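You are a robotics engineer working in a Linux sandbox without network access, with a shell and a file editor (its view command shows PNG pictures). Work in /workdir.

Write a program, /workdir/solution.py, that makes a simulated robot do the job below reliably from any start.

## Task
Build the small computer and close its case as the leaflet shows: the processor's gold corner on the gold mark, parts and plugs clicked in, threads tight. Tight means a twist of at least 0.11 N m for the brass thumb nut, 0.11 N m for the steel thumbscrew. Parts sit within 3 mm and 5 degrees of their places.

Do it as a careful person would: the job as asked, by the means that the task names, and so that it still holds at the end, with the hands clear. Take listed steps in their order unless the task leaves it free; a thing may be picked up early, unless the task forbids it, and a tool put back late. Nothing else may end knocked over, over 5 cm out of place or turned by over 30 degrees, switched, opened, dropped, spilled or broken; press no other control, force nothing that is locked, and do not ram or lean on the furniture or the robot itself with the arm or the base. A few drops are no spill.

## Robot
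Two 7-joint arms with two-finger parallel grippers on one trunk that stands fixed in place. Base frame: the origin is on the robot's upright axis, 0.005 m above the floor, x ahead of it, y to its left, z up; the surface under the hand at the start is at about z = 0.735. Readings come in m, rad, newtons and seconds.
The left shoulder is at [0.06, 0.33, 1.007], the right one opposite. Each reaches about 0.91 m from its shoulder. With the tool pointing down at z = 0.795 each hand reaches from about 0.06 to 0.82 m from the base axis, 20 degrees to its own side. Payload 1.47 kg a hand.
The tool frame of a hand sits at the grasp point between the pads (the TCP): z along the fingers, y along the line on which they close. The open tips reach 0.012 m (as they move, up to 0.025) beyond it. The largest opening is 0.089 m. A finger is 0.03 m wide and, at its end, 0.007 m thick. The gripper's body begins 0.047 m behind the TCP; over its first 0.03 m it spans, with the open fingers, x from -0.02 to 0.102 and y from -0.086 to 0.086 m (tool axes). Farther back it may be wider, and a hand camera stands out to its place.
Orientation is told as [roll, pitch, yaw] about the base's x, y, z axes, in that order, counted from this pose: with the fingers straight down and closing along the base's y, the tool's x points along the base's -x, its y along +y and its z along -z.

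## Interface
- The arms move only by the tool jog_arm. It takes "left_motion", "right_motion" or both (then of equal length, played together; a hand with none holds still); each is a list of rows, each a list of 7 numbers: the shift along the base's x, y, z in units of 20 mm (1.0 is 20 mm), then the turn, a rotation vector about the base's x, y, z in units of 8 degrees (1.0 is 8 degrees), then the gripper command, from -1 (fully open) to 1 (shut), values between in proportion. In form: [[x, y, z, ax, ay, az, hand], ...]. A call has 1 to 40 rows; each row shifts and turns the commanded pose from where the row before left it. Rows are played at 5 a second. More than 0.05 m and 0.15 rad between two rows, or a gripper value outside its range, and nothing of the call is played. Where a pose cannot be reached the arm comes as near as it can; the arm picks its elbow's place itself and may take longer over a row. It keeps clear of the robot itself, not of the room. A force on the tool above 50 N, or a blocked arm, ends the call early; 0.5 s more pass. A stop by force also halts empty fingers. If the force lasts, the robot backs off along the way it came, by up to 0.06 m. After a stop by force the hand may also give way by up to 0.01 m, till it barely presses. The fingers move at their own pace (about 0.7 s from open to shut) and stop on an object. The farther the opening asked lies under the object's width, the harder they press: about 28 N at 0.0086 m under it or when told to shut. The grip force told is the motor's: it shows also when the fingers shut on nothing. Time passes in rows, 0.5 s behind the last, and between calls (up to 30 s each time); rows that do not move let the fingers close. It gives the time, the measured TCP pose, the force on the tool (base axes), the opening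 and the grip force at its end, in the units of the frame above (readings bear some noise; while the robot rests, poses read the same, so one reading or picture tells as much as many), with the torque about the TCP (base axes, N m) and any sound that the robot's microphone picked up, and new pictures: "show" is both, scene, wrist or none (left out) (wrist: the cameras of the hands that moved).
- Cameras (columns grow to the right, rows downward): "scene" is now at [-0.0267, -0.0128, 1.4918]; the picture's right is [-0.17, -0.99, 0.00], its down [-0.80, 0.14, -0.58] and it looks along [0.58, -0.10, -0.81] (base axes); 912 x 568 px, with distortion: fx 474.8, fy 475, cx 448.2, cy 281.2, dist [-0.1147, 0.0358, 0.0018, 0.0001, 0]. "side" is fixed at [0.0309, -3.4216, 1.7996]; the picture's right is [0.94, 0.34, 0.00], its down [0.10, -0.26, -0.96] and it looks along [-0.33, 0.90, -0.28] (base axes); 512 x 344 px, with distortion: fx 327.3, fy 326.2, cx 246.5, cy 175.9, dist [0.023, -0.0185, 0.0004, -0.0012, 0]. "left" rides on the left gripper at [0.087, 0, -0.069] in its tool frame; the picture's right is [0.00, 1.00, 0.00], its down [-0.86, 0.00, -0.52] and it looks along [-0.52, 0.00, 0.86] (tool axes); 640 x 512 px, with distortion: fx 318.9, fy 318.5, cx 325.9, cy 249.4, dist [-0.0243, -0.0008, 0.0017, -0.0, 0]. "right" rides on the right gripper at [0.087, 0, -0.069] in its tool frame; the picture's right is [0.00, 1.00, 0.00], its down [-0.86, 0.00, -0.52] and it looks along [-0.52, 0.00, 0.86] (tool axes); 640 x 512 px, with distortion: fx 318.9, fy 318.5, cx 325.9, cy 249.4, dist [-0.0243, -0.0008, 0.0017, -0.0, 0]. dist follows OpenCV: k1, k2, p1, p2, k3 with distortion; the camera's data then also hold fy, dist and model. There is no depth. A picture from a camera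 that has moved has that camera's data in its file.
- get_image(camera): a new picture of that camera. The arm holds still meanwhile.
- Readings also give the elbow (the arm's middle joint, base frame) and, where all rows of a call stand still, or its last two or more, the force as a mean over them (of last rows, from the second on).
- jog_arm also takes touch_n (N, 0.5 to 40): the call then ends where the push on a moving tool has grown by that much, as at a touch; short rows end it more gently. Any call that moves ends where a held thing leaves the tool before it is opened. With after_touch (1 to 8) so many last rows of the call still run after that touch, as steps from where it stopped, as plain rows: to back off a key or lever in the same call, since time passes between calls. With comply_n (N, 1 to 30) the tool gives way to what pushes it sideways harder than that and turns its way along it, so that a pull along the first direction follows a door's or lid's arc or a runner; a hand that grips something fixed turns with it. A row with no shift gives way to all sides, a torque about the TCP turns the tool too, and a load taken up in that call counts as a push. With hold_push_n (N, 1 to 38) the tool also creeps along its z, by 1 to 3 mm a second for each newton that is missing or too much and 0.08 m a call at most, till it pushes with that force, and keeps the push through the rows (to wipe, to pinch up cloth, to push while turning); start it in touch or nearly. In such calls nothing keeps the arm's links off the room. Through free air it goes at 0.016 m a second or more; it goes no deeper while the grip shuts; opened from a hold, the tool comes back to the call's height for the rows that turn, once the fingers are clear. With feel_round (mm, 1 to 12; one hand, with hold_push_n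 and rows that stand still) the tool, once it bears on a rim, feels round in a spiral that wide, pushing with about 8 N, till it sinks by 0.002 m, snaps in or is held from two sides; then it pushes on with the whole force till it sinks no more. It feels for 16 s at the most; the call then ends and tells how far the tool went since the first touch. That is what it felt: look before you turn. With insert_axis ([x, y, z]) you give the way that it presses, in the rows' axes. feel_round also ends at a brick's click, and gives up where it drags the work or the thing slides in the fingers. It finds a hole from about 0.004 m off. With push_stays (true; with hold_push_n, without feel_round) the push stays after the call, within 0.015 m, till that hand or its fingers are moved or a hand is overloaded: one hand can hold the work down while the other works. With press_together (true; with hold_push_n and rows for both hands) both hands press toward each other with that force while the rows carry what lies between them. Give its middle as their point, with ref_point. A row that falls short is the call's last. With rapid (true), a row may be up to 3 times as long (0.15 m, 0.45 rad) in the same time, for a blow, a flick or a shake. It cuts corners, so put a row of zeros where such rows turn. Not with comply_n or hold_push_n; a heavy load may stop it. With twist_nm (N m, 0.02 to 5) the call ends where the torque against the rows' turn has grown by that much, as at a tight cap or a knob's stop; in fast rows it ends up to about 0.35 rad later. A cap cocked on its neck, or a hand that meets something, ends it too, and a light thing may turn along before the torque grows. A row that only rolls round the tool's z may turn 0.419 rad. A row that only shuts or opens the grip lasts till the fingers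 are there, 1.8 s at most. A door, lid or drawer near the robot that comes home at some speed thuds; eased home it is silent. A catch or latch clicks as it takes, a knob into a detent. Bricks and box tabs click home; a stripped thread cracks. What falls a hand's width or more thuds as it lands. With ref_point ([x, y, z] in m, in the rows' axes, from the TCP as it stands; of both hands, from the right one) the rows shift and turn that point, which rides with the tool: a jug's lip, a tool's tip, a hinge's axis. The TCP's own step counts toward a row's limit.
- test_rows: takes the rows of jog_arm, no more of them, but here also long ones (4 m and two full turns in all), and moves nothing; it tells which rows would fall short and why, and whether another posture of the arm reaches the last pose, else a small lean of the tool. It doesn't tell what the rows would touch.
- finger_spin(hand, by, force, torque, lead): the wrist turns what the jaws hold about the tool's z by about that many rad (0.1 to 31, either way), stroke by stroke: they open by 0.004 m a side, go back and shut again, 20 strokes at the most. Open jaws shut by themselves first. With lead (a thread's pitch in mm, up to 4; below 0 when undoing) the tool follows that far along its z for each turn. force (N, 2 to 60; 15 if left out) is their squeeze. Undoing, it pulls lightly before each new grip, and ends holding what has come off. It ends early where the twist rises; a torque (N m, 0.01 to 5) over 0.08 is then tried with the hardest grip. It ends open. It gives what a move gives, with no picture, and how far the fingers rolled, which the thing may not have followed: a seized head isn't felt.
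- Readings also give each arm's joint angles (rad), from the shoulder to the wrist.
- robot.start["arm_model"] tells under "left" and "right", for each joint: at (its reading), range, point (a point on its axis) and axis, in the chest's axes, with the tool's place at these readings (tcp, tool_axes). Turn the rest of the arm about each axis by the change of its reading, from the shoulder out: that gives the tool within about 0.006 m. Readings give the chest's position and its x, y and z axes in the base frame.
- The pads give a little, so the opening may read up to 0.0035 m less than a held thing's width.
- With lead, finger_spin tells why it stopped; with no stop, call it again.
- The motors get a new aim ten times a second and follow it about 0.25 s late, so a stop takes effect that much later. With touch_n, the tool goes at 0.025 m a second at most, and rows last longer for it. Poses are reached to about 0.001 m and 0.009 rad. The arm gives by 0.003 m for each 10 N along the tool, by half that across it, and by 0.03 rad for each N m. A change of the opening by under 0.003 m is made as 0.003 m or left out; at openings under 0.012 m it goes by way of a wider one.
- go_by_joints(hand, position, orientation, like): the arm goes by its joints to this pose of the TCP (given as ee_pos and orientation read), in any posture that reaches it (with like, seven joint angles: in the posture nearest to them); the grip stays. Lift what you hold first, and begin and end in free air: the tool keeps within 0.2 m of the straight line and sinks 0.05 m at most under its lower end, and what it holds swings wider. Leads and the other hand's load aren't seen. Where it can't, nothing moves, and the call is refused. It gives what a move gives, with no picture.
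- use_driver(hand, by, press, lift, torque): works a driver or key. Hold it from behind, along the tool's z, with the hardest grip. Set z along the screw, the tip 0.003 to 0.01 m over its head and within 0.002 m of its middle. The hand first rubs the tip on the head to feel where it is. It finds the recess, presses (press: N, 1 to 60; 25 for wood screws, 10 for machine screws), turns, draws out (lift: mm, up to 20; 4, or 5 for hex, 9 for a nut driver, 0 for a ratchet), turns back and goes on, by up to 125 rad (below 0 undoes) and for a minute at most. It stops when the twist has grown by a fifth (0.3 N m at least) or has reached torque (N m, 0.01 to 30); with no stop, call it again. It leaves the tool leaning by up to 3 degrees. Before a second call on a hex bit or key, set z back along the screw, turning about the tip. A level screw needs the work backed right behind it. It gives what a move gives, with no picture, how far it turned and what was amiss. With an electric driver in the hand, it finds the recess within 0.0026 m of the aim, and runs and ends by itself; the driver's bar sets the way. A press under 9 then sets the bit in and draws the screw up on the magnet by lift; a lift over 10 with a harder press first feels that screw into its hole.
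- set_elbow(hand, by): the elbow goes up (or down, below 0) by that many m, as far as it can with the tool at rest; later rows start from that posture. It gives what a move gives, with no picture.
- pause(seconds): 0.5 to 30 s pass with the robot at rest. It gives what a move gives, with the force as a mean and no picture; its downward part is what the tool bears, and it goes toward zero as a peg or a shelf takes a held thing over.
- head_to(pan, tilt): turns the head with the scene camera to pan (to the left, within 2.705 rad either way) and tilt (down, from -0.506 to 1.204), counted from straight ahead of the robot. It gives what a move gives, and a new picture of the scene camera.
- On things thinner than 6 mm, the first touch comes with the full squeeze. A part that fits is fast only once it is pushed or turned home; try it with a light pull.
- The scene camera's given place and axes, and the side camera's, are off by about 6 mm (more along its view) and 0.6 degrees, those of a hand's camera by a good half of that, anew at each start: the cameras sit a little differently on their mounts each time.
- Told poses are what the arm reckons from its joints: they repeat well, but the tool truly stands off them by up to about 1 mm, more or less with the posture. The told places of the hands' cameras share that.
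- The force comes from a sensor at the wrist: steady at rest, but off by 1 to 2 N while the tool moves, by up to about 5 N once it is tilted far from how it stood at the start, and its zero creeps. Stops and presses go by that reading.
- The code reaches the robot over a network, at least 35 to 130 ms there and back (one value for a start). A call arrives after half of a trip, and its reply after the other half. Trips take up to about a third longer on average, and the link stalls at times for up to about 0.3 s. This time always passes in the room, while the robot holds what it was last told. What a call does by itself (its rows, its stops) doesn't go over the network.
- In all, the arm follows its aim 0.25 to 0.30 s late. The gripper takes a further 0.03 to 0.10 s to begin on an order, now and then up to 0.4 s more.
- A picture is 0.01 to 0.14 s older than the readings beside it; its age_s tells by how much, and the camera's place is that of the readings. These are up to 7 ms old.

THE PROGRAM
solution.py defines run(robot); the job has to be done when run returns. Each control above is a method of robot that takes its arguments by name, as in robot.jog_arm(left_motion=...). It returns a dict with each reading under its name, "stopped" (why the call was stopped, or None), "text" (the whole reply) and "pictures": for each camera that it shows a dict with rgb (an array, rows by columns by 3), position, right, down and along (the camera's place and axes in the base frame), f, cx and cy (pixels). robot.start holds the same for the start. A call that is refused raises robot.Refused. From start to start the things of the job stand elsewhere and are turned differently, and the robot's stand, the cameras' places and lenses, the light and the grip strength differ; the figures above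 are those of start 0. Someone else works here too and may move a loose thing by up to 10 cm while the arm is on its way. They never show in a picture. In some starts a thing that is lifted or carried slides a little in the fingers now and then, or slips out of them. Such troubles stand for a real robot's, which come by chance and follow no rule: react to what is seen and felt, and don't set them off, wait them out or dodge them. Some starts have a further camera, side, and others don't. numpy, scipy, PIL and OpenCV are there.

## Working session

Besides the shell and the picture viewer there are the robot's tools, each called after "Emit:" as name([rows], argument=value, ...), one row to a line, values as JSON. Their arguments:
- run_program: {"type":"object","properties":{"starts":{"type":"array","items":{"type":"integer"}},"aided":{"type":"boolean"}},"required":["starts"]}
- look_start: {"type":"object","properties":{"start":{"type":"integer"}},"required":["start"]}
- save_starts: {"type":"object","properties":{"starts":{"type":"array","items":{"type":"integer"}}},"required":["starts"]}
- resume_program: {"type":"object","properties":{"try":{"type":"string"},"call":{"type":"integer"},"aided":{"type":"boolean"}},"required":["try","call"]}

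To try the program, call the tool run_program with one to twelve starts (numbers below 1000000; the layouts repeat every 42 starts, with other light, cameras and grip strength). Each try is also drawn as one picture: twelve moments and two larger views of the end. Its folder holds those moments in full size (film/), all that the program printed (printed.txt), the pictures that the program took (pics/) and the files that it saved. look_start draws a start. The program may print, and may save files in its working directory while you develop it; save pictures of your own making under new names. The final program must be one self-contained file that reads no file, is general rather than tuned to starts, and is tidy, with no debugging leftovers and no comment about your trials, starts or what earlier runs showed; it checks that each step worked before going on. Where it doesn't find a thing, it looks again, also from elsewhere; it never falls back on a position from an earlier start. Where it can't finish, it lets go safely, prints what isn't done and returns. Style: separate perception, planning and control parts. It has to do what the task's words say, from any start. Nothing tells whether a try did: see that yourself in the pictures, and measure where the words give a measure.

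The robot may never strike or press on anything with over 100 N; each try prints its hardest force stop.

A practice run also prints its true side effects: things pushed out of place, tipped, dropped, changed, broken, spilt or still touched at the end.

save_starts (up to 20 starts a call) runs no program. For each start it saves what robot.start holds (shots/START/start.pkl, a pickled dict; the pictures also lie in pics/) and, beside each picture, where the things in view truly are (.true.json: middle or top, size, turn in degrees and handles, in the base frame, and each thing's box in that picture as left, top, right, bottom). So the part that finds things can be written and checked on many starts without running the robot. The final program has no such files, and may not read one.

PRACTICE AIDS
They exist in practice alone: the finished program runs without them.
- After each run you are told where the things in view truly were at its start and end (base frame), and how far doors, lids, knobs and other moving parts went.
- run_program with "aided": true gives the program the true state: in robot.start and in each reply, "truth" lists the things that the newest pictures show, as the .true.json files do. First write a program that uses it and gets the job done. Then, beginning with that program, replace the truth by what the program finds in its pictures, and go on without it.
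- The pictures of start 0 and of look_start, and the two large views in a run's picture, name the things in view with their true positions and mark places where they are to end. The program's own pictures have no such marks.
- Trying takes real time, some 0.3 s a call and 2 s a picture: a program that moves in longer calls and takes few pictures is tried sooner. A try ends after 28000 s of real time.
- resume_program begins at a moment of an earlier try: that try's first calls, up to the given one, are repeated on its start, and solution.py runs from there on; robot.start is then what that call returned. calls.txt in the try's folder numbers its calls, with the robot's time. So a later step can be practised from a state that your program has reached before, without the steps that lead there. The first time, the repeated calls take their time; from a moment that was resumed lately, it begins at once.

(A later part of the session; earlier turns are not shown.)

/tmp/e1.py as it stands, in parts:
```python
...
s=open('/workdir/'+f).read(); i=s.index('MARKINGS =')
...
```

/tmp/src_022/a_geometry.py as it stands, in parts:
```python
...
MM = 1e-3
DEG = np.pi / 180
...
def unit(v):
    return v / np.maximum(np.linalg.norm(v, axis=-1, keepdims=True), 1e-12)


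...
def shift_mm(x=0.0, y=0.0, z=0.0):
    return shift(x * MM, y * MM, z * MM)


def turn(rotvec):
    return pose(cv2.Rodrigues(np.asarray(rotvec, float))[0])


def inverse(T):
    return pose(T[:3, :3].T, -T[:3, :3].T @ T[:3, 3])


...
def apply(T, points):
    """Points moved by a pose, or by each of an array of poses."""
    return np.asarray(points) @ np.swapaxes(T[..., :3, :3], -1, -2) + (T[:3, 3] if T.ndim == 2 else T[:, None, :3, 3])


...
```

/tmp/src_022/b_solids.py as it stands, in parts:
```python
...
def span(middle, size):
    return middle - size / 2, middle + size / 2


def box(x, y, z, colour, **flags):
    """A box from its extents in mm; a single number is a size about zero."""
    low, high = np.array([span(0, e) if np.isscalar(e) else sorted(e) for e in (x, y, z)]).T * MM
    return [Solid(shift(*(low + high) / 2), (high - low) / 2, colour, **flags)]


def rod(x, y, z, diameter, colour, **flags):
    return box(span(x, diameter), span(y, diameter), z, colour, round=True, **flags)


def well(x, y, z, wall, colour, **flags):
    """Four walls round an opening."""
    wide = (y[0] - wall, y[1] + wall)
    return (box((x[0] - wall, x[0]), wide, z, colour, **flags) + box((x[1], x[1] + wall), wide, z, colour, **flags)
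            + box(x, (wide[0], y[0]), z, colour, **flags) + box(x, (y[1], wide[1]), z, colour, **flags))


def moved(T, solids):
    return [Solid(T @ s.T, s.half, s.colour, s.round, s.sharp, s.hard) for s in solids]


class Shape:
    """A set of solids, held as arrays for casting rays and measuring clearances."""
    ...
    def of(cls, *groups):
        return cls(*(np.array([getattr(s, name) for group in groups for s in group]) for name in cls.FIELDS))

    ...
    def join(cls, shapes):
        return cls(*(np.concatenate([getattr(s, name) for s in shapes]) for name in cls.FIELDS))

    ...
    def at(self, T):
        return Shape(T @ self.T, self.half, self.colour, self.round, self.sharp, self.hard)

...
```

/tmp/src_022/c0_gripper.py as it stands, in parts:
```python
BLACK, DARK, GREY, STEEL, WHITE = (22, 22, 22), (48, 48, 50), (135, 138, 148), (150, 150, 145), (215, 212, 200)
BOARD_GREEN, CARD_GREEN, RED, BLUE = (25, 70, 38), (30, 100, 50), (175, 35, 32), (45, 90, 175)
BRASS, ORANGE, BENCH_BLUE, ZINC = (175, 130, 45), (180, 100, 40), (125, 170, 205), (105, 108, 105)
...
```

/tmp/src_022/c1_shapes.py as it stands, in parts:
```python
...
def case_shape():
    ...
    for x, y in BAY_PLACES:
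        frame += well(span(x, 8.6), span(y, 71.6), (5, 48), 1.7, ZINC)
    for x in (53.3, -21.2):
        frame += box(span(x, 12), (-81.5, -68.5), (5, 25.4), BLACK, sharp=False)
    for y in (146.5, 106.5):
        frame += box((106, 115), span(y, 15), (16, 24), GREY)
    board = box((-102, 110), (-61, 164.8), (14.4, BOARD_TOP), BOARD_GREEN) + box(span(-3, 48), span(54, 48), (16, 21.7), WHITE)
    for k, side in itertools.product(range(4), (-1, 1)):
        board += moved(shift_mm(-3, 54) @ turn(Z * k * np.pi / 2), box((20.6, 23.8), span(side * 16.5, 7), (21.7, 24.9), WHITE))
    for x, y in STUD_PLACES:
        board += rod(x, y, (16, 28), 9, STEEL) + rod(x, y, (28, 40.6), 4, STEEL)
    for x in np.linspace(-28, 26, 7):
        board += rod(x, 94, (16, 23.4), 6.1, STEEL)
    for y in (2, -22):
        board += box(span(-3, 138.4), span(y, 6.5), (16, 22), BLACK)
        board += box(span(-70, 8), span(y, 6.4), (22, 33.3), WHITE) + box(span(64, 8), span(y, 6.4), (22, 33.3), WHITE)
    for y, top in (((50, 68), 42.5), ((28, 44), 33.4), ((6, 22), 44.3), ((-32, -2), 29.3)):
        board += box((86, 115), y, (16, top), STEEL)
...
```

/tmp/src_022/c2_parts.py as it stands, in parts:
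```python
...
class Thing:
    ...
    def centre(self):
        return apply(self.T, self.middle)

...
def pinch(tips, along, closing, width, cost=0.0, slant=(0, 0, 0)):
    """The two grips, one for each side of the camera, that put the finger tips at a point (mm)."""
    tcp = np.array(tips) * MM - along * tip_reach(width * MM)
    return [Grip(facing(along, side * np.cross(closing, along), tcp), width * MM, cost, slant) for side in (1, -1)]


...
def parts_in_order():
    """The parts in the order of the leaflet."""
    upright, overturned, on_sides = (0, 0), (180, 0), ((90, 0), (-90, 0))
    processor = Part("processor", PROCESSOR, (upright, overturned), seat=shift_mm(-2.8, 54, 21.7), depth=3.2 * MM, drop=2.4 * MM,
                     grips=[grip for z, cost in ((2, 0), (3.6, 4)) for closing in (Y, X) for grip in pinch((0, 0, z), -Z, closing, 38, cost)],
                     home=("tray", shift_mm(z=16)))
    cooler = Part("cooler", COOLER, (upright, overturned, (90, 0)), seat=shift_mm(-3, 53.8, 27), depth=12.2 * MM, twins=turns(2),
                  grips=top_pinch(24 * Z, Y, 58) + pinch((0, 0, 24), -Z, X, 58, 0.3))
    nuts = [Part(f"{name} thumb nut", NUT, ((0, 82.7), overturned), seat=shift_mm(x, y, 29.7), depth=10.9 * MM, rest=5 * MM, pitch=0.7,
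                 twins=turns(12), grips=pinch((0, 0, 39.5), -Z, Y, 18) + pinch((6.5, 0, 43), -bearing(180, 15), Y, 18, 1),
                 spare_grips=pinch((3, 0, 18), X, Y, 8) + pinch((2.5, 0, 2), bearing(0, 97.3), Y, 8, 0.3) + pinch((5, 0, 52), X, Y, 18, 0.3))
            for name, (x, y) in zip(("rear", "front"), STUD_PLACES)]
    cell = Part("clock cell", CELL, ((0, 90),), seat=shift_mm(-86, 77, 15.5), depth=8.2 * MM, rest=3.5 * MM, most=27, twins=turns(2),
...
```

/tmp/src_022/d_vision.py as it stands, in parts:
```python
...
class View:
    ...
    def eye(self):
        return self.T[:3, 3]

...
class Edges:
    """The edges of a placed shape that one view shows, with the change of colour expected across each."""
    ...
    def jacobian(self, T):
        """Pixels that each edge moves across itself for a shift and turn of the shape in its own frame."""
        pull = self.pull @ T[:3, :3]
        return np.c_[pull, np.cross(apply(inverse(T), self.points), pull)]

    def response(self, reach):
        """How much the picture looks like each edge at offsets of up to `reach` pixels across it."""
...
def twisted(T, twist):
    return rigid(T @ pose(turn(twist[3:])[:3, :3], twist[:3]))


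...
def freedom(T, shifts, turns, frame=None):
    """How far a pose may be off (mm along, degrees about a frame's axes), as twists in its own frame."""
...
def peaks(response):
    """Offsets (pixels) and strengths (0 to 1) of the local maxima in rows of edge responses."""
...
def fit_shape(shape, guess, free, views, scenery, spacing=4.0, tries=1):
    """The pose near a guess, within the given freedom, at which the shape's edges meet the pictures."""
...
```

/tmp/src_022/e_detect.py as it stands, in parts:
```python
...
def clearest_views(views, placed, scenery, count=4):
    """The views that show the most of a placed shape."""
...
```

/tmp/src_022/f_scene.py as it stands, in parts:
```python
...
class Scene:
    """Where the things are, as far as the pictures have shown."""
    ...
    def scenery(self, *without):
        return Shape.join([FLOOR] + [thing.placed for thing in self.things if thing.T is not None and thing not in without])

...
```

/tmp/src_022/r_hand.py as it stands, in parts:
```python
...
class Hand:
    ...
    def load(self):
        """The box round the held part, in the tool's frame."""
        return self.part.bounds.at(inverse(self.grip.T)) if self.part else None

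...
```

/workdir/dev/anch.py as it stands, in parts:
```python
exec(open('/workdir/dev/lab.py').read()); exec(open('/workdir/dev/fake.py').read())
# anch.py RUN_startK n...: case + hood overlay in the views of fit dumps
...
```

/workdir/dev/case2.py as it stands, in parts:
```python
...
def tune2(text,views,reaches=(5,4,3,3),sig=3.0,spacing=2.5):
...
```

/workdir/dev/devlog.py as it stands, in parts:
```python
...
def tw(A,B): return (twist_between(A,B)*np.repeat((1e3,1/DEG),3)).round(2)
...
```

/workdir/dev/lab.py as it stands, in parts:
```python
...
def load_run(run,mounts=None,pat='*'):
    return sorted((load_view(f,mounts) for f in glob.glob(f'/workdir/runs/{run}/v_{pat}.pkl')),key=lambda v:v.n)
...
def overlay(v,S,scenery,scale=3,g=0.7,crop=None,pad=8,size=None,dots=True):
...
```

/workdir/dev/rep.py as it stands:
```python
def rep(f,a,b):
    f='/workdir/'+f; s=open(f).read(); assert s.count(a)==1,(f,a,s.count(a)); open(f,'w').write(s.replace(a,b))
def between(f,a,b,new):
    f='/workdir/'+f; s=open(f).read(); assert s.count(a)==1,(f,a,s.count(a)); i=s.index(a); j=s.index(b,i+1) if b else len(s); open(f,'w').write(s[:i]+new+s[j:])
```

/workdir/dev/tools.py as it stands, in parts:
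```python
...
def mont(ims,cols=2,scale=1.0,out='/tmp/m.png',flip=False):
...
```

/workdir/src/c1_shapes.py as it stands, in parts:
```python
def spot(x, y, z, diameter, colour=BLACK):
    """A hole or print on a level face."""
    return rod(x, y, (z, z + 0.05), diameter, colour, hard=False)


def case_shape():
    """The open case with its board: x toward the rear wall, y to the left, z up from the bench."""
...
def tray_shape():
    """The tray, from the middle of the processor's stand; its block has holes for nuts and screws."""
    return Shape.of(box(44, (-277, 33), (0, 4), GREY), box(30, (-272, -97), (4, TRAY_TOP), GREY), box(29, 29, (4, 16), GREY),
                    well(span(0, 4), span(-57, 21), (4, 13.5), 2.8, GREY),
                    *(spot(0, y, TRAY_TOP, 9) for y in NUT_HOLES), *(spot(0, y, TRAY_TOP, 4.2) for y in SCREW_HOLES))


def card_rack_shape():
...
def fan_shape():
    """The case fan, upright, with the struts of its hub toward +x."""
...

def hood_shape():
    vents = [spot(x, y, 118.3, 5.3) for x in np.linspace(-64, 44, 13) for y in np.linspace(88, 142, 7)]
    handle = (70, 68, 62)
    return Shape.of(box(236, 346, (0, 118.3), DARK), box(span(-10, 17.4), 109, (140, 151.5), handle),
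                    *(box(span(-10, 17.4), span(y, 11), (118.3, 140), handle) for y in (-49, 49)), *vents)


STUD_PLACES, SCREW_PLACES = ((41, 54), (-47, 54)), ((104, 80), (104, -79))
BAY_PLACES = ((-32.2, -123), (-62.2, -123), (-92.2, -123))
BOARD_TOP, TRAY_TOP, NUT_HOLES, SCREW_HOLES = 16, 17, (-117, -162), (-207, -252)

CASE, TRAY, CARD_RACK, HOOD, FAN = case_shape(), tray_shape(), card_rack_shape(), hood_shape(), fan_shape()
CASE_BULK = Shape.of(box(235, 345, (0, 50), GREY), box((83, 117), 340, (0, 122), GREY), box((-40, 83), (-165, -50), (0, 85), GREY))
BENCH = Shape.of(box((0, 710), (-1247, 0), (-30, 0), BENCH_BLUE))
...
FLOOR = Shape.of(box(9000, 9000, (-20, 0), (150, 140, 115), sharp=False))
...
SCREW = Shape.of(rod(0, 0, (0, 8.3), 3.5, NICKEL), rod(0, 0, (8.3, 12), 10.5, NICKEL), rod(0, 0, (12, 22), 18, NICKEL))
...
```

View /tmp/m.png

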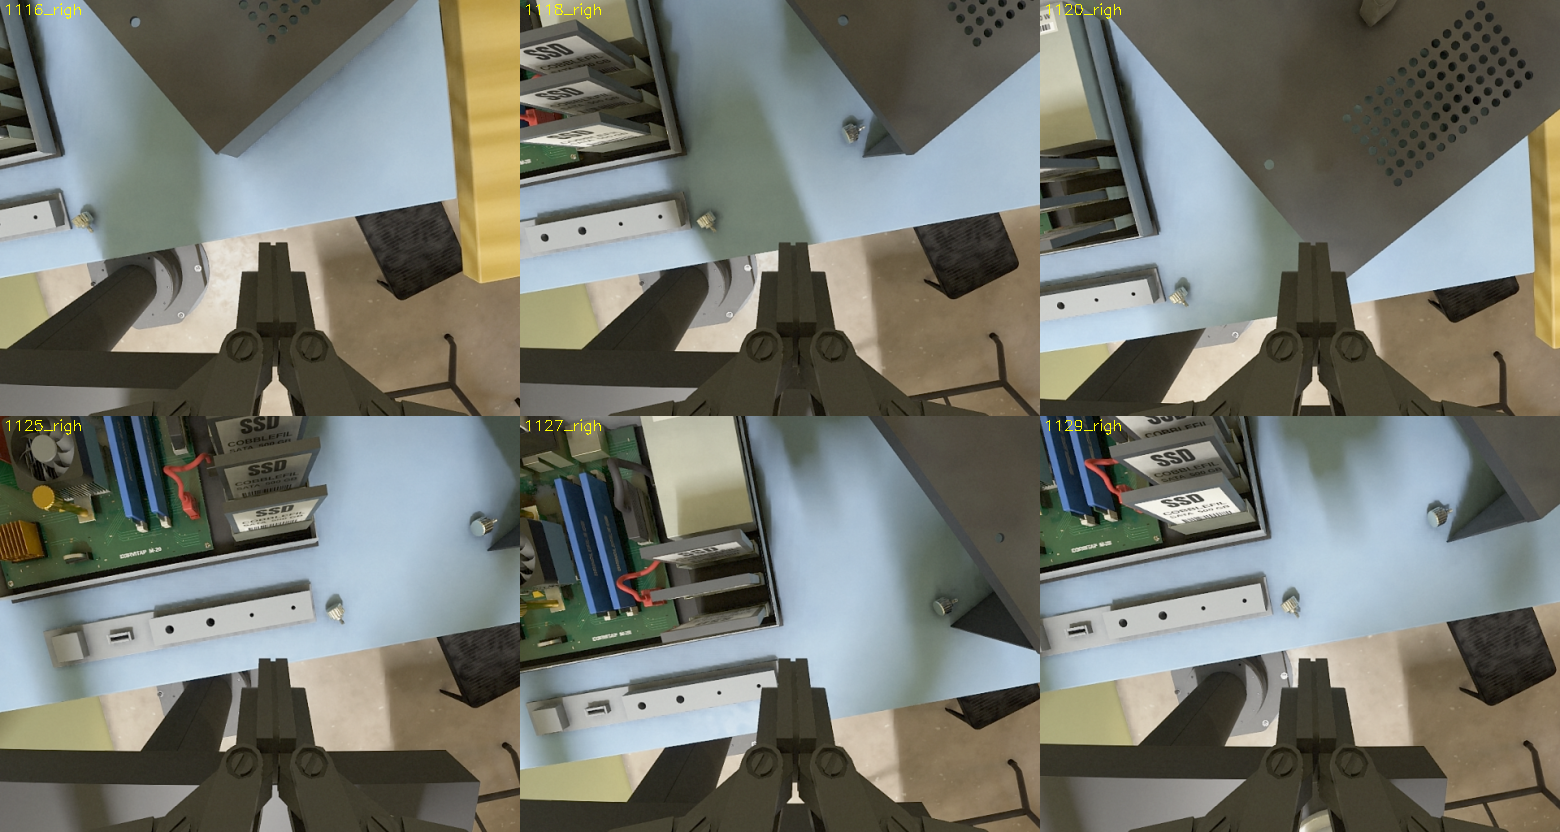

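```bash
cd /workdir && cp /tmp/src_022/c1_shapes.py src/ && python - <<'E'
exec(open('/workdir/dev/rep.py').read())
f='src/c1_shapes.py'
rep(f,'''        board += moved(shift_mm(-3, 54) @ turn(Z * k * np.pi / 2), box((20.6, 23.8), span(side * 16.5, 7), (21.7, 24.9), WHITE))
''','''        lug = box((20.6, 23.8), span(side * 16.5, 7), (21.7, 25.7), WHITE, sharp=False)
        board += moved(shift_mm(-3, 54) @ turn(Z * k * np.pi / 2), lug)
''')
between(f,'def hood_shape():','STUD_PLACES, SCREW','''def hood_shapes():
    """The hood, which is open below and at the rear, and its bulk."""
    handle = box(span(-10, 17.4), 109, (140, 151.5), (70, 68, 62))
    for y in (-49, 49):
        handle += box(span(-10, 17.4), span(y, 11), (118.3, 140), (70, 68, 62))
    sheets = (box(236, 346, (110, 118.3), DARK) + box((-118, -116.5), 343, (0, 110), DARK)
              + box(236, (171.5, 173), (0, 110), DARK) + box(236, (-173, -171.5), (0, 110), DARK))
    vents = [spot(x, y, 118.3, 5.3) for x in np.linspace(-64, 44, 13) for y in np.linspace(88, 142, 7)]
    return Shape.of(sheets, handle, *vents), Shape.of(box(236, 346, (0, 118.3), DARK), handle)


''')
rep(f,'CASE, TRAY, CARD_RACK, HOOD, FAN = case_shape(), tray_shape(), card_rack_shape(), hood_shape(), fan_shape()\n','CASE, TRAY, CARD_RACK, FAN = case_shape(), tray_shape(), card_rack_shape(), fan_shape()\nHOOD, HOOD_BULK = hood_shapes()\n')
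f='src/c2_parts.py'
rep(f,'''grips=[grip for z, cost in ((2, 0), (3.6, 4)) for closing in (Y, X) for grip in pinch((0, 0, z), -Z, closing, 38, cost)],''',
'''grips=[grip for closing, width, cost in ((Y, 38, 0), (X, 38, 0), (X + Y, 55.5, 2), (X - Y, 55.5, 2))
                            for grip in pinch((0, 0, 2), -Z, unit(closing), width, cost)],''')
E
cat > /tmp/hole.py <<'E'
exec(open('/workdir/dev/lab.py').read()); exec(open('/workdir/dev/fake.py').read())
log=lambda *a:None
# tab holes in the open case, from survey views
for N in (42,44,47,50,53):
    D=f'022_start{N}'; M,C=pickle.load(open(f'runs/{D}/cal.pkl','rb')); V=load_run(D,M,'*survey'); C=pickle.load(open(f'runs/{D}/found.pkl','rb'))[0]
    out=[]
    for x,y in SCREW_PLACES:
        sh=Shape.of(spot(x,y,122,4.6)); sc=Shape.of(box((96,115),span(y,16),(111,122),GREY,sharp=False)); S=Shape.join([sh,sc])
        W=clearest_views(V,S.at(C),FLOOR,5)
        f=fit_shape(S,C,freedom(C,(1.5,1.5,0.3),0,C),W,FLOOR,1,3)
        S=Shape.of(box((96,115),span(y,16),(111,122),GREY)); g=fit_shape(S,C,freedom(C,(1.5,1.5,0.3),0,C),W,Shape.join([FLOOR,CASE[:6].at(C)]),1,3)
        out+=[tw(C,f.T)[:3],round(f.support,2),tw(C,g.T)[:3],round(g.support,2)]
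    print(N,*out)
ims=[]
for x,y in SCREW_PLACES:
    p=apply(C,np.array((x,y,122))*MM); S=Shape.of(box((96,115),span(y,16),(111,122),GREY),spot(x,y,122,4.6)).at(C)
    for v in clearest_views(V,S,FLOOR,3): ims.append(overlay(v,S,FLOOR,pad=14,size=400))
mont(ims,3,1)
E
OMP_NUM_THREADS=1 python /tmp/hole.py
```

```text
42 [-0.26 -0.08 -0.24] 0.91 [-0.43 -0.13 -0.17] 0.65 [-0.22  2.95 -0.18] 0.91 [-0.27  2.98 -0.03] 0.52
44 [-0.07 -0.25  0.06] 0.75 [0.01 0.05 0.  ] 0.61 [-0.12  2.88 -0.06] 0.82 [-0.23  2.83  0.04] 0.49
47 [-0.29 -0.03 -0.06] 0.91 [-0.4  -0.07  0.05] 0.64 [-0.33  3.05 -0.05] 0.9 [-0.1   2.97 -0.11] 0.49
50 [-0.25 -0.08 -0.1 ] 0.62 [-0.21 -0.41 -0.54] 0.45 [-0.7   2.87 -0.22] 0.64 [-0.81  2.98 -0.06] 0.35
53 [-0.42 -0.16 -0.22] 0.63 [-0.42 -0.15 -0.04] 0.42 [-0.28  2.96 -0.08] 0.53 [-0.39  3.36 -0.23] 0.28
```

View /tmp/m.png

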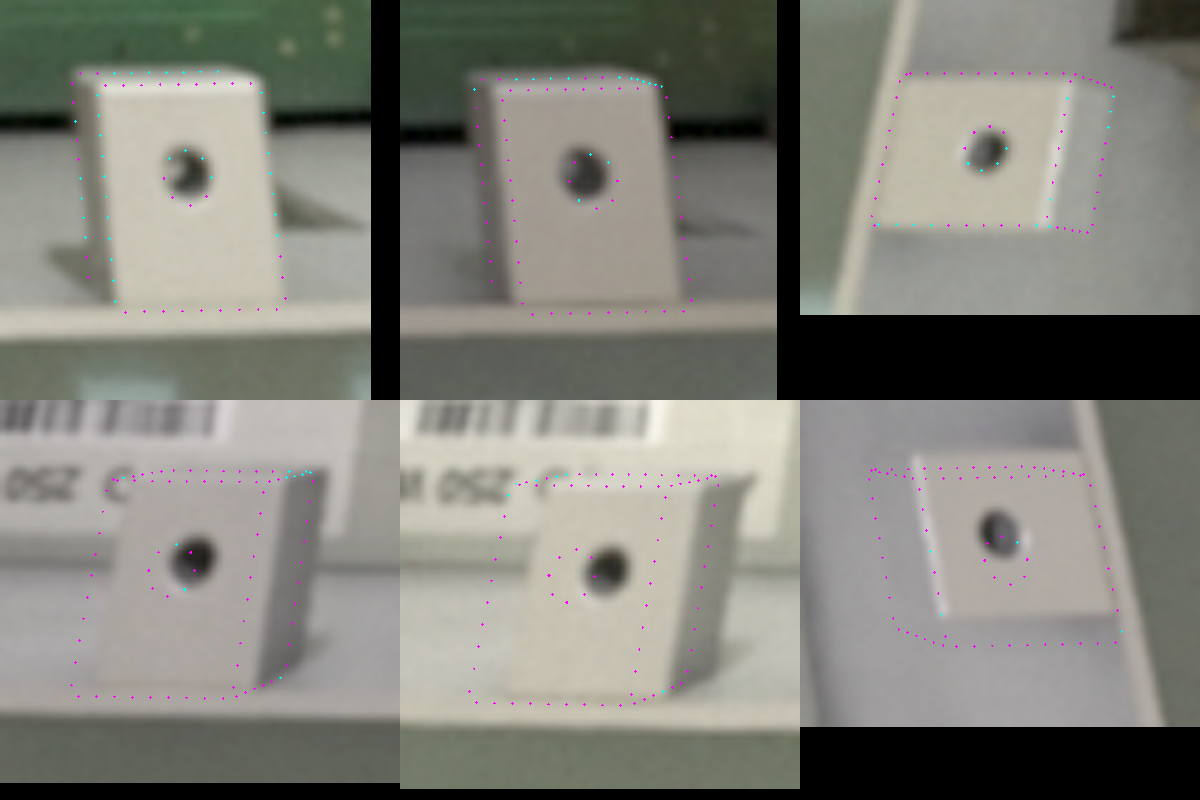

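```bash
cd /workdir && cat dev/tune.py; cat dev/tune_parts.py | head -40
```

```text
exec(open('/workdir/dev/meas.py').read())
for f in ('b_solids','c0_gripper','d_vision'): exec(open(f'/workdir/src/{f}.py').read())
import re
def mkview(m):
    v=View(m.d,np.eye(4),m.d['tool'],gripper_shape(m.d['width']).at(m.d['tool'])); v.told=m.T; v.name=m.name; v.tag=m.tag; return v
VW={n:mkview(m) for n,m in VS.items()}
TABLE=Shape.of(box(3000,3000,(-20,0),BENCH_BLUE,sharp=False)).at(shift(0.5,0,0.735))
def tune(text,F,views,scenery=TABLE,reaches=(7,6,5,4,3,3),free_pose=(5,),sig=3.0,spacing=2.5):
    p=[]; 
    def sub(m): p.append(float(m.group(1))); return 'p[%d]'%(len(p)-1)
    code=re.sub(r'~(-?[\d.]+)',sub,text); p=np.array(p); p0=p.copy(); cc=compile(code,'m','exec')
    def build(p):
        g=dict(globals(),p=p); exec(cc,g); return g['S']
    for reach in reaches:
        S=build(p); E=[Edges(v,S.at(F),scenery,spacing) for v in views]
        own=np.concatenate([e.owners for e in E]); P=apply(inverse(F),np.concatenate([e.points for e in E])); J6=np.concatenate([e.jacobian(F) for e in E])
        u=np.einsum('nji,nj->ni',S.R[own],P-S.centre[own])/S.half[own]; J=[]
        for k in range(len(p)):
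            q=p.copy(); q[k]+=0.01; S2=build(q); P2=np.einsum('nij,nj->ni',S2.R[own],u*S2.half[own])+S2.centre[own]; J.append(np.sum((P2-P)*J6[:,:3],1)/0.01)
        J=np.array(J+[J6[:,k]*(1e-3 if k<3 else DEG) for k in free_pose]).T
        w=np.concatenate([e.weight for e in E]); pl,st=peaks(np.concatenate([e.response(reach) for e in E])); rows=np.arange(len(J)); step=np.zeros(J.shape[1]); off=np.r_[p-p0,np.zeros(len(free_pose))]
        for width in np.geomspace(reach/2,max(0.7,reach/5),6):
            pull=st/(1+((pl-(J@step)[:,None])/width)**2)**2; n=pull.argmax(1); W=J.T*(pull[rows,n]*w); H=W@J+np.eye(len(step))/sig**2
            step=np.linalg.solve(H,W@pl[rows,n]-off/sig**2)
        p=p+step[:len(p)]; tw=np.zeros(6)
        for k,s in zip(free_pose,step[len(p):]): tw[k]=s*(1e-3 if k<3 else DEG)
        F=twisted(F,tw)
    sd=np.sqrt(np.diag(np.linalg.inv(H)))
    print('support',((st*(abs(pl-(J@step)[:,None])<0.8)).max(1)@w/w.sum()).round(2),'pose',F[:3,3]*1e3,round(yaw_of(F)/DEG,3),'weak',[(round(p[k],1).item(),round(sd[k],1).item()) for k in range(len(p)) if sd[k]>0.4])
    return re.sub(r'p\[(\d+)\]',lambda m:'~%.1f'%p[int(m.group(1))],code),build(p),F
def overlay(v,S,scenery=TABLE,scale=3,g=0.7,crop=None,pad=8):
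    e=Edges(v,S,scenery,2.5); 
    x0,y0,x1,y1=crop or (*np.maximum(e.pixels.min(0)-pad,0).astype(int),*(e.pixels.max(0)+pad).astype(int))
    im=cv2.resize(gam(v.rgb[y0:y1,x0:x1,::-1],g),None,fx=scale,fy=scale,interpolation=cv2.INTER_CUBIC)
    pl,st=peaks(e.response(3)); ok=(st*(abs(pl)<0.8)).max(1)>0.4
    for q,o in zip((e.pixels-(x0,y0)+.5)*scale-.5,ok): cv2.circle(im,tuple((q*8).astype(int)),7,(255,255,0) if o else (255,0,255),-1,cv2.LINE_8,3)
    return np.ascontiguousarray(upright(v,im))
exec(open('dev/tune.py').read())
C=pickle.load(open('dev/C0.pkl','rb')); g=dict(globals()); exec(open('dev/m_case2.txt').read().replace('~',''),g); SC=Shape.join([TABLE,g['S'].at(C)])
def near(F,d): 
    return [v for v in VW.values() if v.tag not in('hand','fingers') and np.linalg.norm(v.eye-F[:3,3])<d and v.shows(v.project(F[:3,3]),40) and v.project(F[:3,3])[1]<460]
def lying(x,y,az,r0,tilt,length): return flat_pose(x,y,0.7343,az*DEG)@shift_mm(-length/2,0,r0)@turn(Y*tilt*DEG)
K=flat_pose(0.7275,0.3265,0.7343,-22.5*DEG)
M={
'tray':('''b,s=~9,~4.7;S=Shape.of(box(~46,(~-277,~34),(0,~4),GREY), box(~31,(~-273,~-98),(4,(top:=~17)),GREY), box(~28,~28,(4,16),GREY),
 *[rod(0,y,(top,top+.05),d,BLACK) for y,d in ((~-118,b),(~-163,b),(~-208,s),(~-253,s))], box(~7,span((cy:=~-57),~24),(4,~11),GREY),
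 box(40,40,(~16,(m:=~19)),CARD_GREEN),box((w:=~37),w,(m,~21),WHITE), moved(shift_mm(0,cy,~14)@turn(Y*np.pi/2),rod(0,0,3.2,20,STEEL)))''',C@shift_mm(-164.7,100.7,-0.7),0.33,(0,1,5),'L16'),
'cooler':('''S=Shape.of(box(~56,~56,(0,(m:=~25)),STEEL),box((w:=~58),w,(m,~40),BLACK),box(~106,~14,((t:=~14)-2,t),STEEL),rod((h:=~44),0,(t,t+.05),(d:=~5),BLACK),rod(-h,0,(t,t+.05),d,BLACK))''',flat_pose(.462,.261,0.7343,-12*DEG),0.25,(0,1,5),'L19'),
'fan':('''S=Shape.of(box((w:=~60),w,(0,(t:=~25)),WHITE),rod(0,0,(t,t+.05),~56,BLUE),rod(0,0,(t,t+.1),~22,WHITE),box(56,(s:=~3),(t,t+.1),WHITE),box(s,56,(t,t+.1),WHITE),*[rod(a*(h:=~25),b*h,(t,t+.05),~4.4,DARK) for a in(-1,1) for b in (-1,1)])''',flat_pose(.555,.182,0.7343,76*DEG),0.25,(0,1,5),'L25'),
'sink':('''S=Shape.of(box(32,32,(0,~4),ORANGE),*[box(32,span(y,~1.6),(3,~20),ORANGE) for y in np.linspace(-15.2,15.2,7)])''',flat_pose(.612,.466,0.7343,45*DEG),0.3,(0,1,5),'L28'),
'nut':('''S=Shape.of(rod(0,0,(0,(m:=~38)),~8,BRASS),rod(0,0,(m,~49),~18,BRASS))''',lying(.366,.149,-118,4,83,49),0.26,(0,1,2,3,4),'L13'),
'screw':('''S=Shape.of(rod(0,0,(0,(a:=~8)),~4,STEEL),rod(0,0,(a,(m:=~11)),~9,STEEL),rod(0,0,(m,~23),~18,STEEL))''',None,0.26,(0,1,2,3,4),'L13'),
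'red':('''S=Shape.of(box((-51.5,(e:=~50.5)),1.6,(~9,~64),RED),box((e,e+1),(~-16,~2),(4,76),STEEL),box((~33,e),(~-12,0),(~17,~55),BLACK),box(span(~-13,~16),(-2.3,0),span(~37,~16),BLACK))''',K@shift_mm(1,-61,4.3),0.27,(0,1,2,3,5),'L31'),
'green':('''S=Shape.of(box((-51.5,(e:=~50.5)),1.6,(9,~64),CARD_GREEN),box((e,e+1),(~-16,~2),(4,76),STEEL),box((~33,e),(~-14,0),(~17,~55),STEEL),box(span(~-13,~16),(-2.3,0),span(~37,~16),BLACK))''',K@shift_mm(0,-15,4.3),0.23,(0,1,2,3,5),'L34'),
'ram':('''S=Shape.of(box(~133,1.4,(0,~31),BOARD_GREEN),box(~126,~7,(~6,34),BLUE))''',K@shift_mm(-1,64,5),0.27,(0,1,2,3,5),'L33'),
'rack':('''S=Shape.of(box((~-78,~78),(~-93,~86),(0,4),GREY))''',K,0.3,(5,),'L30'),
'disks':('''S=Shape.of(box(~108,~90,(0,4),GREY),*[box(span(x,~11),~74,(4,~26),GREY)+box(span(x,7),70,(5,~105),DARK)+box(span(x,7.2),~60,(~35,~97),WHITE) for x in (-40,0,40)])''',flat_pose(0.514,0.386,0.7343,-18*DEG),0.32,(0,1,5),'L38'),
'hood':('''S=Shape.of(box(~236,~346,(0,(t:=~120)),DARK),box((x:=span(~-10,~16)),~106,(~142,~152),ZINC),box(x,span((l:=~48),(w:=~10)),(t,143),ZINC),box(x,span(-l,w),(t,143),ZINC),
 *[rod(~103,y,(t,t+.05),~6,BENCH_BLUE) for y in (~80,~-80)], *[rod(x,y,(t,t+.05),~5,BLACK) for x in np.linspace(~-64,~44,13) for y in np.linspace(~88,~142,7)])''',flat_pose(0.526,-0.434,0.7343,-92*DEG),0.45,(0,1,5),'R20'),
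'plug':('''S=Shape.of(box(~52,~11,((m:=~8),~30),DARK),box(~50,~9,(0,m),BLACK),rod(0,0,(30,~36),~8,DARK))''',flat_pose(.572,-.214,.786,-13.8*DEG)@turn(X*-np.pi/2)@shift_mm(0,0,-15),0.22,(0,1,2,4),'R12'),
'data':('''S=Shape.of(box(~16,~8,((m:=~8),~30),RED),box(~13.5,~5,(0,m),BLACK),rod(0,0,(30,~36),~6,RED))''',C@shift_mm(6.5,-144.5,49)@turn(X*-np.pi/2)@shift_mm(0,0,-15),0.22,(0,1,2,4),'R12'),
}
from tools import load
c=load('runs/003_start0/pics/015_left.png'); uv=np.array([639,511])-((np.array([(1243-960,1181-768),(1292-960,1154-768)])+.5)/1.5-.5); h=BA['H'][0]; c.p=c.p+c.R@h[:3]; c.R=c.R@turn(h[3:])[:3,:3]
a,b=c.onz(uv[:1],.743)[0],c.onz(uv[1:],.743)[0]; Fs=flat_pose(*a,np.arctan2(*(b-a)[1::-1]))@turn(Y*90*DEG)
ims=[]
for n,(t,F,d,fp,vn) in M.items():
    F=Fs if F is None else F; vs=near(F,d)
    if n=='hood': vs=[v for v in VW.values() if v.tag in('hood','handle')]
    print(n,len(vs),end=' '); t,S,F=tune(t,F,vs,SC,free_pose=fp,sig=2); print('  ',' '.join(re.findall(r'~(-?[\d.]+)',t)),'tilt %.1f'%np.degrees(np.arccos(F[2,2])))
    im=overlay(VW[vn],S.at(F),SC,scale=3); s=min(1.3,380/max(im.shape[:2])); ims.append(cv2.resize(im,None,fx=s,fy=s,interpolation=cv2.INTER_AREA))
mont(ims,5)
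```

```bash
cd /workdir && cat > dev/tune2.py <<'E'
exec(open('/workdir/dev/lab.py').read())
import re
def tune(text,groups,reaches=(7,5,4,3),sig=2.0,spacing=3,view_sig=(0.4,0.05)):
    """groups: [F, views, scenery, free sigmas(6; mm, deg)]"""
    p=[]
    def sub(m): p.append(float(m.group(1))); return 'p[%d]'%(len(p)-1)
    code=re.sub(r'~(-?[\d.]+)',sub,text); p=np.array(p); p0=p.copy(); cc=compile(code,'m','exec'); U=np.repeat((MM,DEG),3)
    def build(p):
        g=dict(globals(),p=p); exec(cc,g); return g['S']
    n=len(p); nv=sum(len(g[1]) for g in groups); x=np.zeros(n+6*len(groups)+6*nv)
    prior=1/np.concatenate([[sig]*n]+[np.maximum(g[3],1e-3) for g in groups]+[np.repeat(view_sig,3)]*nv)**2
    for reach in reaches:
        p=p0+x[:n]; S=build(p); S2=[build(p+0.01*e) for e in np.eye(n)]; blocks=[]; k=n+6*len(groups)
        for gi,(F0,views,sc,_) in enumerate(groups):
            for v in views:
                idx=np.r_[:n,n+6*gi:n+6*gi+6,k:k+6]; k+=6; F=twisted(F0,(x[idx[-12:-6]]+x[idx[-6:]])*U); e=Edges(v,S.at(F),sc,spacing)
                if len(e.points)<20: continue
                own=e.owners; P=apply(inverse(F),e.points); J6=e.jacobian(F); u=np.einsum('nji,nj->ni',S.R[own],P-S.centre[own])/S.half[own]
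                J=np.c_[np.array([np.sum((np.einsum('nij,nj->ni',s.R[own],u*s.half[own])+s.centre[own]-P)*J6[:,:3],1)/0.01 for s in S2]).T,J6*U,J6*U]
                blocks.append((idx,J,e.weight,*peaks(e.response(reach))))
        step=0*x
        for width in np.geomspace(reach/2,max(0.7,reach/5),5):
            H=np.diag(prior); b=-prior*x; sup=np.zeros(2); own=np.zeros((2,n))
            for idx,J,w,pl,st in blocks:
                rows=np.arange(len(J)); r=pl-(J@step[idx])[:,None]; pull=st/(1+(r/width)**2)**2; m=pull.argmax(1); W=J.T*(pull[rows,m]*w)*0.2; H[np.ix_(idx,idx)]+=W@J; b[idx]+=W@pl[rows,m]
                ok=(st*(abs(r)<0.8)).max(1); sup+=ok@w,w.sum(); a=abs(J[:,:n])>0.2; own+=(ok*w)@a,w@a
            step=np.linalg.solve(H,b)
        x=x+step
    p=p0+x[:n]; sd=np.sqrt(np.diag(np.linalg.inv(H))); print('support %.3f'%(sup[0]/sup[1]))
    print(re.sub(r'p\[(\d+)\]',lambda m:(lambda k:'%.1f'%p[k]+('{%+.1f s%.1f%s}'%(x[k],own[0,k]/(own[1,k]+1e-9),'?'*int(sd[k]>0.25))))(int(m.group(1))),code))
    return build(p),x[n:n+6*len(groups)].reshape(-1,6)
def survey(run,N):
    D=f'{run}_start{N}'; M,C=pickle.load(open(f'runs/{D}/cal.pkl','rb')); S=Scene(parts_in_order())
    for t,T in zip(S.things,pickle.load(open(f'runs/{D}/found.pkl','rb'))): t.T=T
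    return S,load_run(D,M,'*survey')
E
cat > /tmp/tc.py <<'E'
exec(open('/workdir/dev/tune2.py').read())
text='''
frame = (box((~-117.5,~117.5), (~-171.4, ~172.4), (0, 5), DARK) + box((~115, ~116.5), (~-169, ~170), (5, ~122), GREY)
             + box((~-113, ~-111), ((r:=~-168.3), (l:=~169.5)), (5, (h:=~28)), GREY) + box((-111, 115), (~167.5, l), (5, h), GREY)
             + box((-111, 115), (r, ~-166.3), (5, h), GREY) + box((~-10, 115), (~-162.8, ~-82.2), (5, ~45.3), STEEL)
             + well(span(~98.3, ~26), span(~28, ~61), (46, ~74), 1.8, BLACK))
sx,t,tx=~103.8,~122,~96
for y in (~80,~-76.1): frame += box((tx, 115), span(y, 16), (111, t), GREY) + spot(sx, y, t, 4.6)
by=~-123
for x in (~-32.2,~-62.2,~-92.2): frame += well(span(x, 8.6), span(by, ~71.6), (5, ~48), 1.7, ZINC)
for x in (53.3, -21.2): frame += box(span(x, 12), (-81.5, -68.5), (5, 25.4), BLACK, sharp=False)
for y in (~146.5, ~106.5): frame += box((~106, 115), span(y, 15), (16, 24), GREY)
frame+=box((~-102, 110), (~-61, ~164.8), (14.4, BOARD_TOP), BOARD_GREEN)
S=Shape.join([Shape.of(frame),CASE[len(frame):]])
'''
G=[]
for N in (42,43,44,45,47,48,50,53):
    S,V=survey('022',N); V=[v for v in V if np.linalg.norm(v.eye-S.case.centre)<0.42]; G.append([S.case.T,V,S.scenery(S.case),[1,1,1,.1,.1,.2]])
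print([len(g[1]) for g in G]); print(tune(text,G)[1])
E
time OMP_NUM_THREADS=2 python /tmp/tc.py
```

```text
[13, 12, 13, 13, 14, 13, 14, 13]
support 0.669

frame = (box((-116.5{+1.0 s0.6},117.1{-0.4 s0.9?}), (-171.9{-0.5 s1.0}, 175.8{+3.4 s0.8}), (0, 5), DARK) + box((114.9{-0.1 s0.5}, 117.1{+0.6 s0.8}), (-167.9{+1.1 s0.7}, 171.8{+1.8 s0.6}), (5, 121.9{-0.1 s0.6}), GREY)
             + box((-112.6{+0.4 s0.5}, -110.6{+0.4 s0.9}), ((r:=-167.9{+0.4 s0.6}), (l:=169.7{+0.2 s0.8})), (5, (h:=27.8{-0.2 s0.7})), GREY) + box((-111, 115), (169.6{+2.1 s0.8}, l), (5, h), GREY)
             + box((-111, 115), (r, -165.8{+0.5 s0.7}), (5, h), GREY) + box((-10.1{-0.1 s0.8}, 115), (-162.9{-0.1 s0.7}, -82.1{+0.1 s0.7}), (5, 45.2{-0.1 s0.6}), STEEL)
             + well(span(100.0{+1.7 s0.5}, 26.0{+0.0 s0.5}), span(28.0{-0.0 s0.6}, 60.8{-0.2 s0.6}), (46, 73.8{-0.2 s0.5}), 1.8, BLACK))
sx,t,tx=104.0{+0.2 s0.9},121.5{-0.5 s0.8},95.9{-0.1 s0.6}
for y in (79.9{-0.1 s0.8},-76.0{+0.1 s0.7}): frame += box((tx, 115), span(y, 16), (111, t), GREY) + spot(sx, y, t, 4.6)
by=-122.7{+0.3 s0.6}
for x in (-32.2{+0.0 s0.6},-62.0{+0.2 s0.6},-91.8{+0.4 s0.6}): frame += well(span(x, 8.6), span(by, 71.4{-0.2 s0.6}), (5, 47.8{-0.2 s0.6}), 1.7, ZINC)
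for x in (53.3, -21.2): frame += box(span(x, 12), (-81.5, -68.5), (5, 25.4), BLACK, sharp=False)
for y in (146.5{+0.0 s0.7}, 106.5{-0.0 s0.7}): frame += box((105.9{-0.1 s0.8}, 115), span(y, 15), (16, 24), GREY)
frame+=box((-102.4{-0.4 s0.8}, 110), (-61.0{+0.0 s0.8}, 165.0{+0.2 s0.8}), (14.4, BOARD_TOP), BOARD_GREEN)
S=Shape.join([Shape.of(frame),CASE[len(frame):]])

[[-0.13 -0.05  0.17 -0.01 -0.04 -0.02]
 [-0.11 -0.08  0.21 -0.03 -0.08 -0.03]
 [-0.07 -0.09  0.24 -0.06 -0.01 -0.02]
 [-0.05 -0.1   0.07 -0.01 -0.03 -0.03]
 [-0.06 -0.02  0.27 -0.06 -0.12 -0.03]
 [-0.19 -0.06  0.15 -0.04 -0.02 -0.03]
 [-0.18 -0.1   0.13 -0.05 -0.05 -0.03]
 [-0.13 -0.18  0.23 -0.07 -0.12 -0.04]]
real	0m32.818s
user	1m4.398s
sys	0m0.389s
```

```bash
cd /workdir && cat > /tmp/tc.py <<'E'
exec(open('/workdir/dev/tune2.py').read())
text='''
frame = (box((~-117,~117), (~-172, ~176), (0, ~5), DARK) + box((~115, ~117), (~-168, ~172), (5, ~122), GREY)
             + box((~-113, ~-111), ((r:=~-168), (l:=~172)), (5, (h:=~28)), GREY) + box((-111, 115), (~170, l), (5, h), GREY)
             + box((-111, 115), (r, ~-166), (5, h), GREY) + box((~-10, 115), (~-163, ~-82), (5, ~45.3), STEEL)
             + well(span(~100, ~26), span(~28, ~61), (46, ~74), ~1.8, BLACK))
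sx,t,tx=~104,~122,~96
for y in (~80,~-76): frame += box((tx, 115), span(y, 16), (111, t), GREY) + spot(sx, y, t, 4.6)
by=~-123
for x in (~-32,~-62,~-92): frame += well(span(x, ~8.6), span(by, ~71.6), (5, ~48), ~1.7, ZINC)
for x in (53.3, -21.2): frame += box(span(x, 12), (-81.5, -68.5), (5, 25.4), BLACK, sharp=False)
for y in (146.5, 106.5): frame += box((106, 115), span(y, 15), (16, 24), GREY)
board = box((~-102, 110), (~-61, ~165), (14.4, BOARD_TOP), BOARD_GREEN) + box(span(~-3, ~48), span(~54, ~48), (16, ~21.7), WHITE)
for k, side in itertools.product(range(4), (-1, 1)): board += moved(shift_mm(-3, 54) @ turn(Z * k * np.pi / 2), box((~20.6, ~23.8), span(side * ~16.5, ~7), (21.7, ~25.2), WHITE))
for x, y in ((~41,~54),(~-47,~54)): board += rod(x, y, (16, ~28), 9, STEEL) + rod(x, y, (28, ~40.6), 4, STEEL)
for x in np.linspace(~-28, ~26, 7): board += rod(x, ~94, (16, ~23.4), 6.1, STEEL)
for y in (~2, ~-22):
    board += box(span(~-3, ~138.4), span(y, ~6.5), (16, ~22), BLACK)
    board += box(span(~-70, 8), span(y, 6.4), (22, ~33.3), WHITE) + box(span(~64, 8), span(y, 6.4), (22, ~33.3), WHITE)
for y, top in (((50, 68), ~42.5), ((28, 44), ~33.4), ((6, 22), ~44.3), ((-32, -2), ~29.3)): board += box((~86, 115), y, (16, top), STEEL)
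board += (well(span(~-60, ~32.8), span(~130, ~32.8), (16, ~20.3), 1.9, BLACK) + box(span(-60, 22), span(130, 22), (16, ~17), STEEL)
              + well(span(~-85.8, 3.8), span(~77, 20.8), (16, ~23.7), 1.6, BLACK)
              + well(span(~22, 50.8), span(~-49, 9.8), (16, ~23.4), 1.7, WHITE) + well(span(~-60, 14.6), span(~-50, 5.4), (16, ~23), 1.5, RED)
              + well(span(~60, 36.4), span(~151, 3), (16, ~24.3), 2.2, WHITE) + well(span(~60, 22.4), span(~111, 3), (16, ~24.3), 2.2, WHITE))
S=Shape.of(frame,board)
'''
G=[]
for N in range(42,54):
    S,V=survey('022',N); V=[v for v in V if np.linalg.norm(v.eye-S.case.centre)<0.42]; G.append([S.case.T,V,S.scenery(S.case),[1,1,1,.05,.05,.2]])
print([len(g[1]) for g in G]); print(tune(text,G,(5,4,3,3))[1])
E
time OMP_NUM_THREADS=2 python /tmp/tc.py
```

```text
[13, 12, 13, 13, 13, 14, 13, 13, 14, 13, 13, 13]
support 0.696

frame = (box((-115.9{+1.1 s0.9},118.9{+1.9 s0.8?}), (-172.2{-0.2 s0.9}, 175.5{-0.5 s0.7}), (0, 0.4{-4.6 s0.8}), DARK) + box((114.9{-0.1 s0.6}, 117.1{+0.1 s0.8}), (-167.9{+0.1 s0.7}, 171.8{-0.2 s0.6}), (5, 121.9{-0.1 s0.6}), GREY)
             + box((-112.8{+0.2 s0.5}, -110.7{+0.3 s0.8}), ((r:=-167.9{+0.1 s0.6}), (l:=169.8{-2.2 s0.8})), (5, (h:=27.6{-0.4 s0.7})), GREY) + box((-111, 115), (169.7{-0.3 s0.8}, l), (5, h), GREY)
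             + box((-111, 115), (r, -165.9{+0.1 s0.7}), (5, h), GREY) + box((-10.2{-0.2 s0.8}, 115), (-162.9{+0.1 s0.7}, -82.1{-0.1 s0.7}), (5, 45.2{-0.1 s0.7}), STEEL)
             + well(span(99.9{-0.1 s0.5}, 29.9{+3.9 s0.5}), span(28.0{+0.0 s0.6}, 64.5{+3.5 s0.6}), (46, 73.7{-0.3 s0.6}), -0.0{-1.8 s0.5}, BLACK))
sx,t,tx=103.9{-0.1 s0.9},121.6{-0.4 s0.8},95.8{-0.2 s0.6}
for y in (80.0{-0.0 s0.8},-76.0{+0.0 s0.8}): frame += box((tx, 115), span(y, 16), (111, t), GREY) + spot(sx, y, t, 4.6)
by=-122.8{+0.2 s0.6}
for x in (-32.1{-0.1 s0.7},-62.1{-0.1 s0.7},-92.0{+0.0 s0.7}): frame += well(span(x, 7.5{-1.1 s0.7}), span(by, 69.9{-1.7 s0.6}), (5, 47.0{-1.0 s0.8}), 2.6{+0.9 s0.6}, ZINC)
for x in (53.3, -21.2): frame += box(span(x, 12), (-81.5, -68.5), (5, 25.4), BLACK, sharp=False)
for y in (146.5, 106.5): frame += box((106, 115), span(y, 15), (16, 24), GREY)
board = box((-102.3{-0.3 s0.9}, 110), (-61.0{+0.0 s0.8}, 164.9{-0.1 s0.8}), (14.4, BOARD_TOP), BOARD_GREEN) + box(span(-2.9{+0.1 s0.8}, 48.2{+0.2 s0.8}), span(54.0{-0.0 s0.8}, 48.2{+0.2 s0.8}), (16, 21.9{+0.2 s0.9}), WHITE)
for k, side in itertools.product(range(4), (-1, 1)): board += moved(shift_mm(-3, 54) @ turn(Z * k * np.pi / 2), box((21.5{+0.9 s0.4}, 24.1{+0.3 s0.9}), span(side * 16.5{-0.0 s0.5}, 7.1{+0.1 s0.5}), (21.7, 24.8{-0.4 s0.7}), WHITE))
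for x, y in ((40.9{-0.1 s0.6},54.0{+0.0 s0.7}),(-46.9{+0.1 s0.7},54.1{+0.1 s0.7})): board += rod(x, y, (16, 28.2{+0.2 s0.9}), 9, STEEL) + rod(x, y, (28, 39.8{-0.8 s0.7}), 4, STEEL)
for x in np.linspace(-28.1{-0.1 s0.8}, 25.9{-0.1 s0.8}, 7): board += rod(x, 94.0{+0.0 s0.7}, (16, 23.4{+0.0 s1.0}), 6.1, STEEL)
for y in (2.0{+0.0 s0.8}, -21.9{+0.1 s0.8}):
    board += box(span(-3.0{-0.0 s0.6}, 138.6{+0.2 s0.7?}), span(y, 6.3{-0.2 s0.8}), (16, 21.9{-0.1 s0.8}), BLACK)
    board += box(span(-69.8{+0.2 s0.8}, 8), span(y, 6.4), (22, 33.3{-0.0 s0.8}), WHITE) + box(span(63.8{-0.2 s0.8}, 8), span(y, 6.4), (22, 33.9{+0.6 s0.8}), WHITE)
for y, top in (((50, 68), 43.0{+0.5 s0.4?}), ((28, 44), 32.2{-1.2 s0.4?}), ((6, 22), 45.2{+0.9 s0.2?}), ((-32, -2), 29.0{-0.3 s0.7})): board += box((86.0{+0.0 s0.8}, 115), y, (16, top), STEEL)
board += (well(span(-60.1{-0.1 s0.6}, 32.7{-0.1 s0.6}), span(129.9{-0.1 s0.7}, 32.6{-0.2 s0.7}), (16, 20.8{+0.5 s0.5}), 1.9, BLACK) + box(span(-60, 22), span(130, 22), (16, 16.9{-0.1 s1.0}), STEEL)
              + well(span(-86.2{-0.4 s0.5}, 3.8), span(76.8{-0.2 s0.6}, 20.8), (16, 23.3{-0.4 s0.6}), 1.6, BLACK)
              + well(span(22.0{+0.0 s0.7}, 50.8), span(-49.2{-0.2 s0.7}, 9.8), (16, 23.4{-0.0 s0.7}), 1.7, WHITE) + well(span(-60.2{-0.2 s0.6}, 14.6), span(-49.7{+0.3 s0.7}, 5.4), (16, 23.3{+0.3 s0.6}), 1.5, RED)
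              + well(span(60.0{-0.0 s0.8}, 36.4), span(151.0{-0.0 s0.7}, 3), (16, 23.9{-0.4 s0.8}), 2.2, WHITE) + well(span(60.1{+0.1 s0.8}, 22.4), span(111.0{+0.0 s0.7}, 3), (16, 23.9{-0.4 s0.8}), 2.2, WHITE))
S=Shape.of(frame,board)

[[-0.1  -0.07  0.18  0.01 -0.02 -0.01]
 [-0.09 -0.07  0.2   0.01 -0.04 -0.02]
 [-0.05 -0.09  0.24 -0.02  0.01 -0.01]
 [-0.01 -0.1   0.04  0.02 -0.   -0.01]
 [-0.13 -0.09  0.19 -0.   -0.07 -0.02]
 [-0.08 -0.01  0.27 -0.02 -0.07 -0.02]
 [-0.18 -0.07  0.12 -0.    0.   -0.02]
 [-0.18 -0.    0.3  -0.   -0.07 -0.01]
 [-0.21 -0.1   0.14 -0.01 -0.03 -0.02]
 [-0.   -0.26  0.26  0.04 -0.   -0.03]
 [ 0.16 -0.01  0.21 -0.02  0.02 -0.02]
 [-0.15 -0.2   0.19 -0.03 -0.07 -0.03]]
real	1m0.877s
user	1m58.872s
sys	0m1.226s
```

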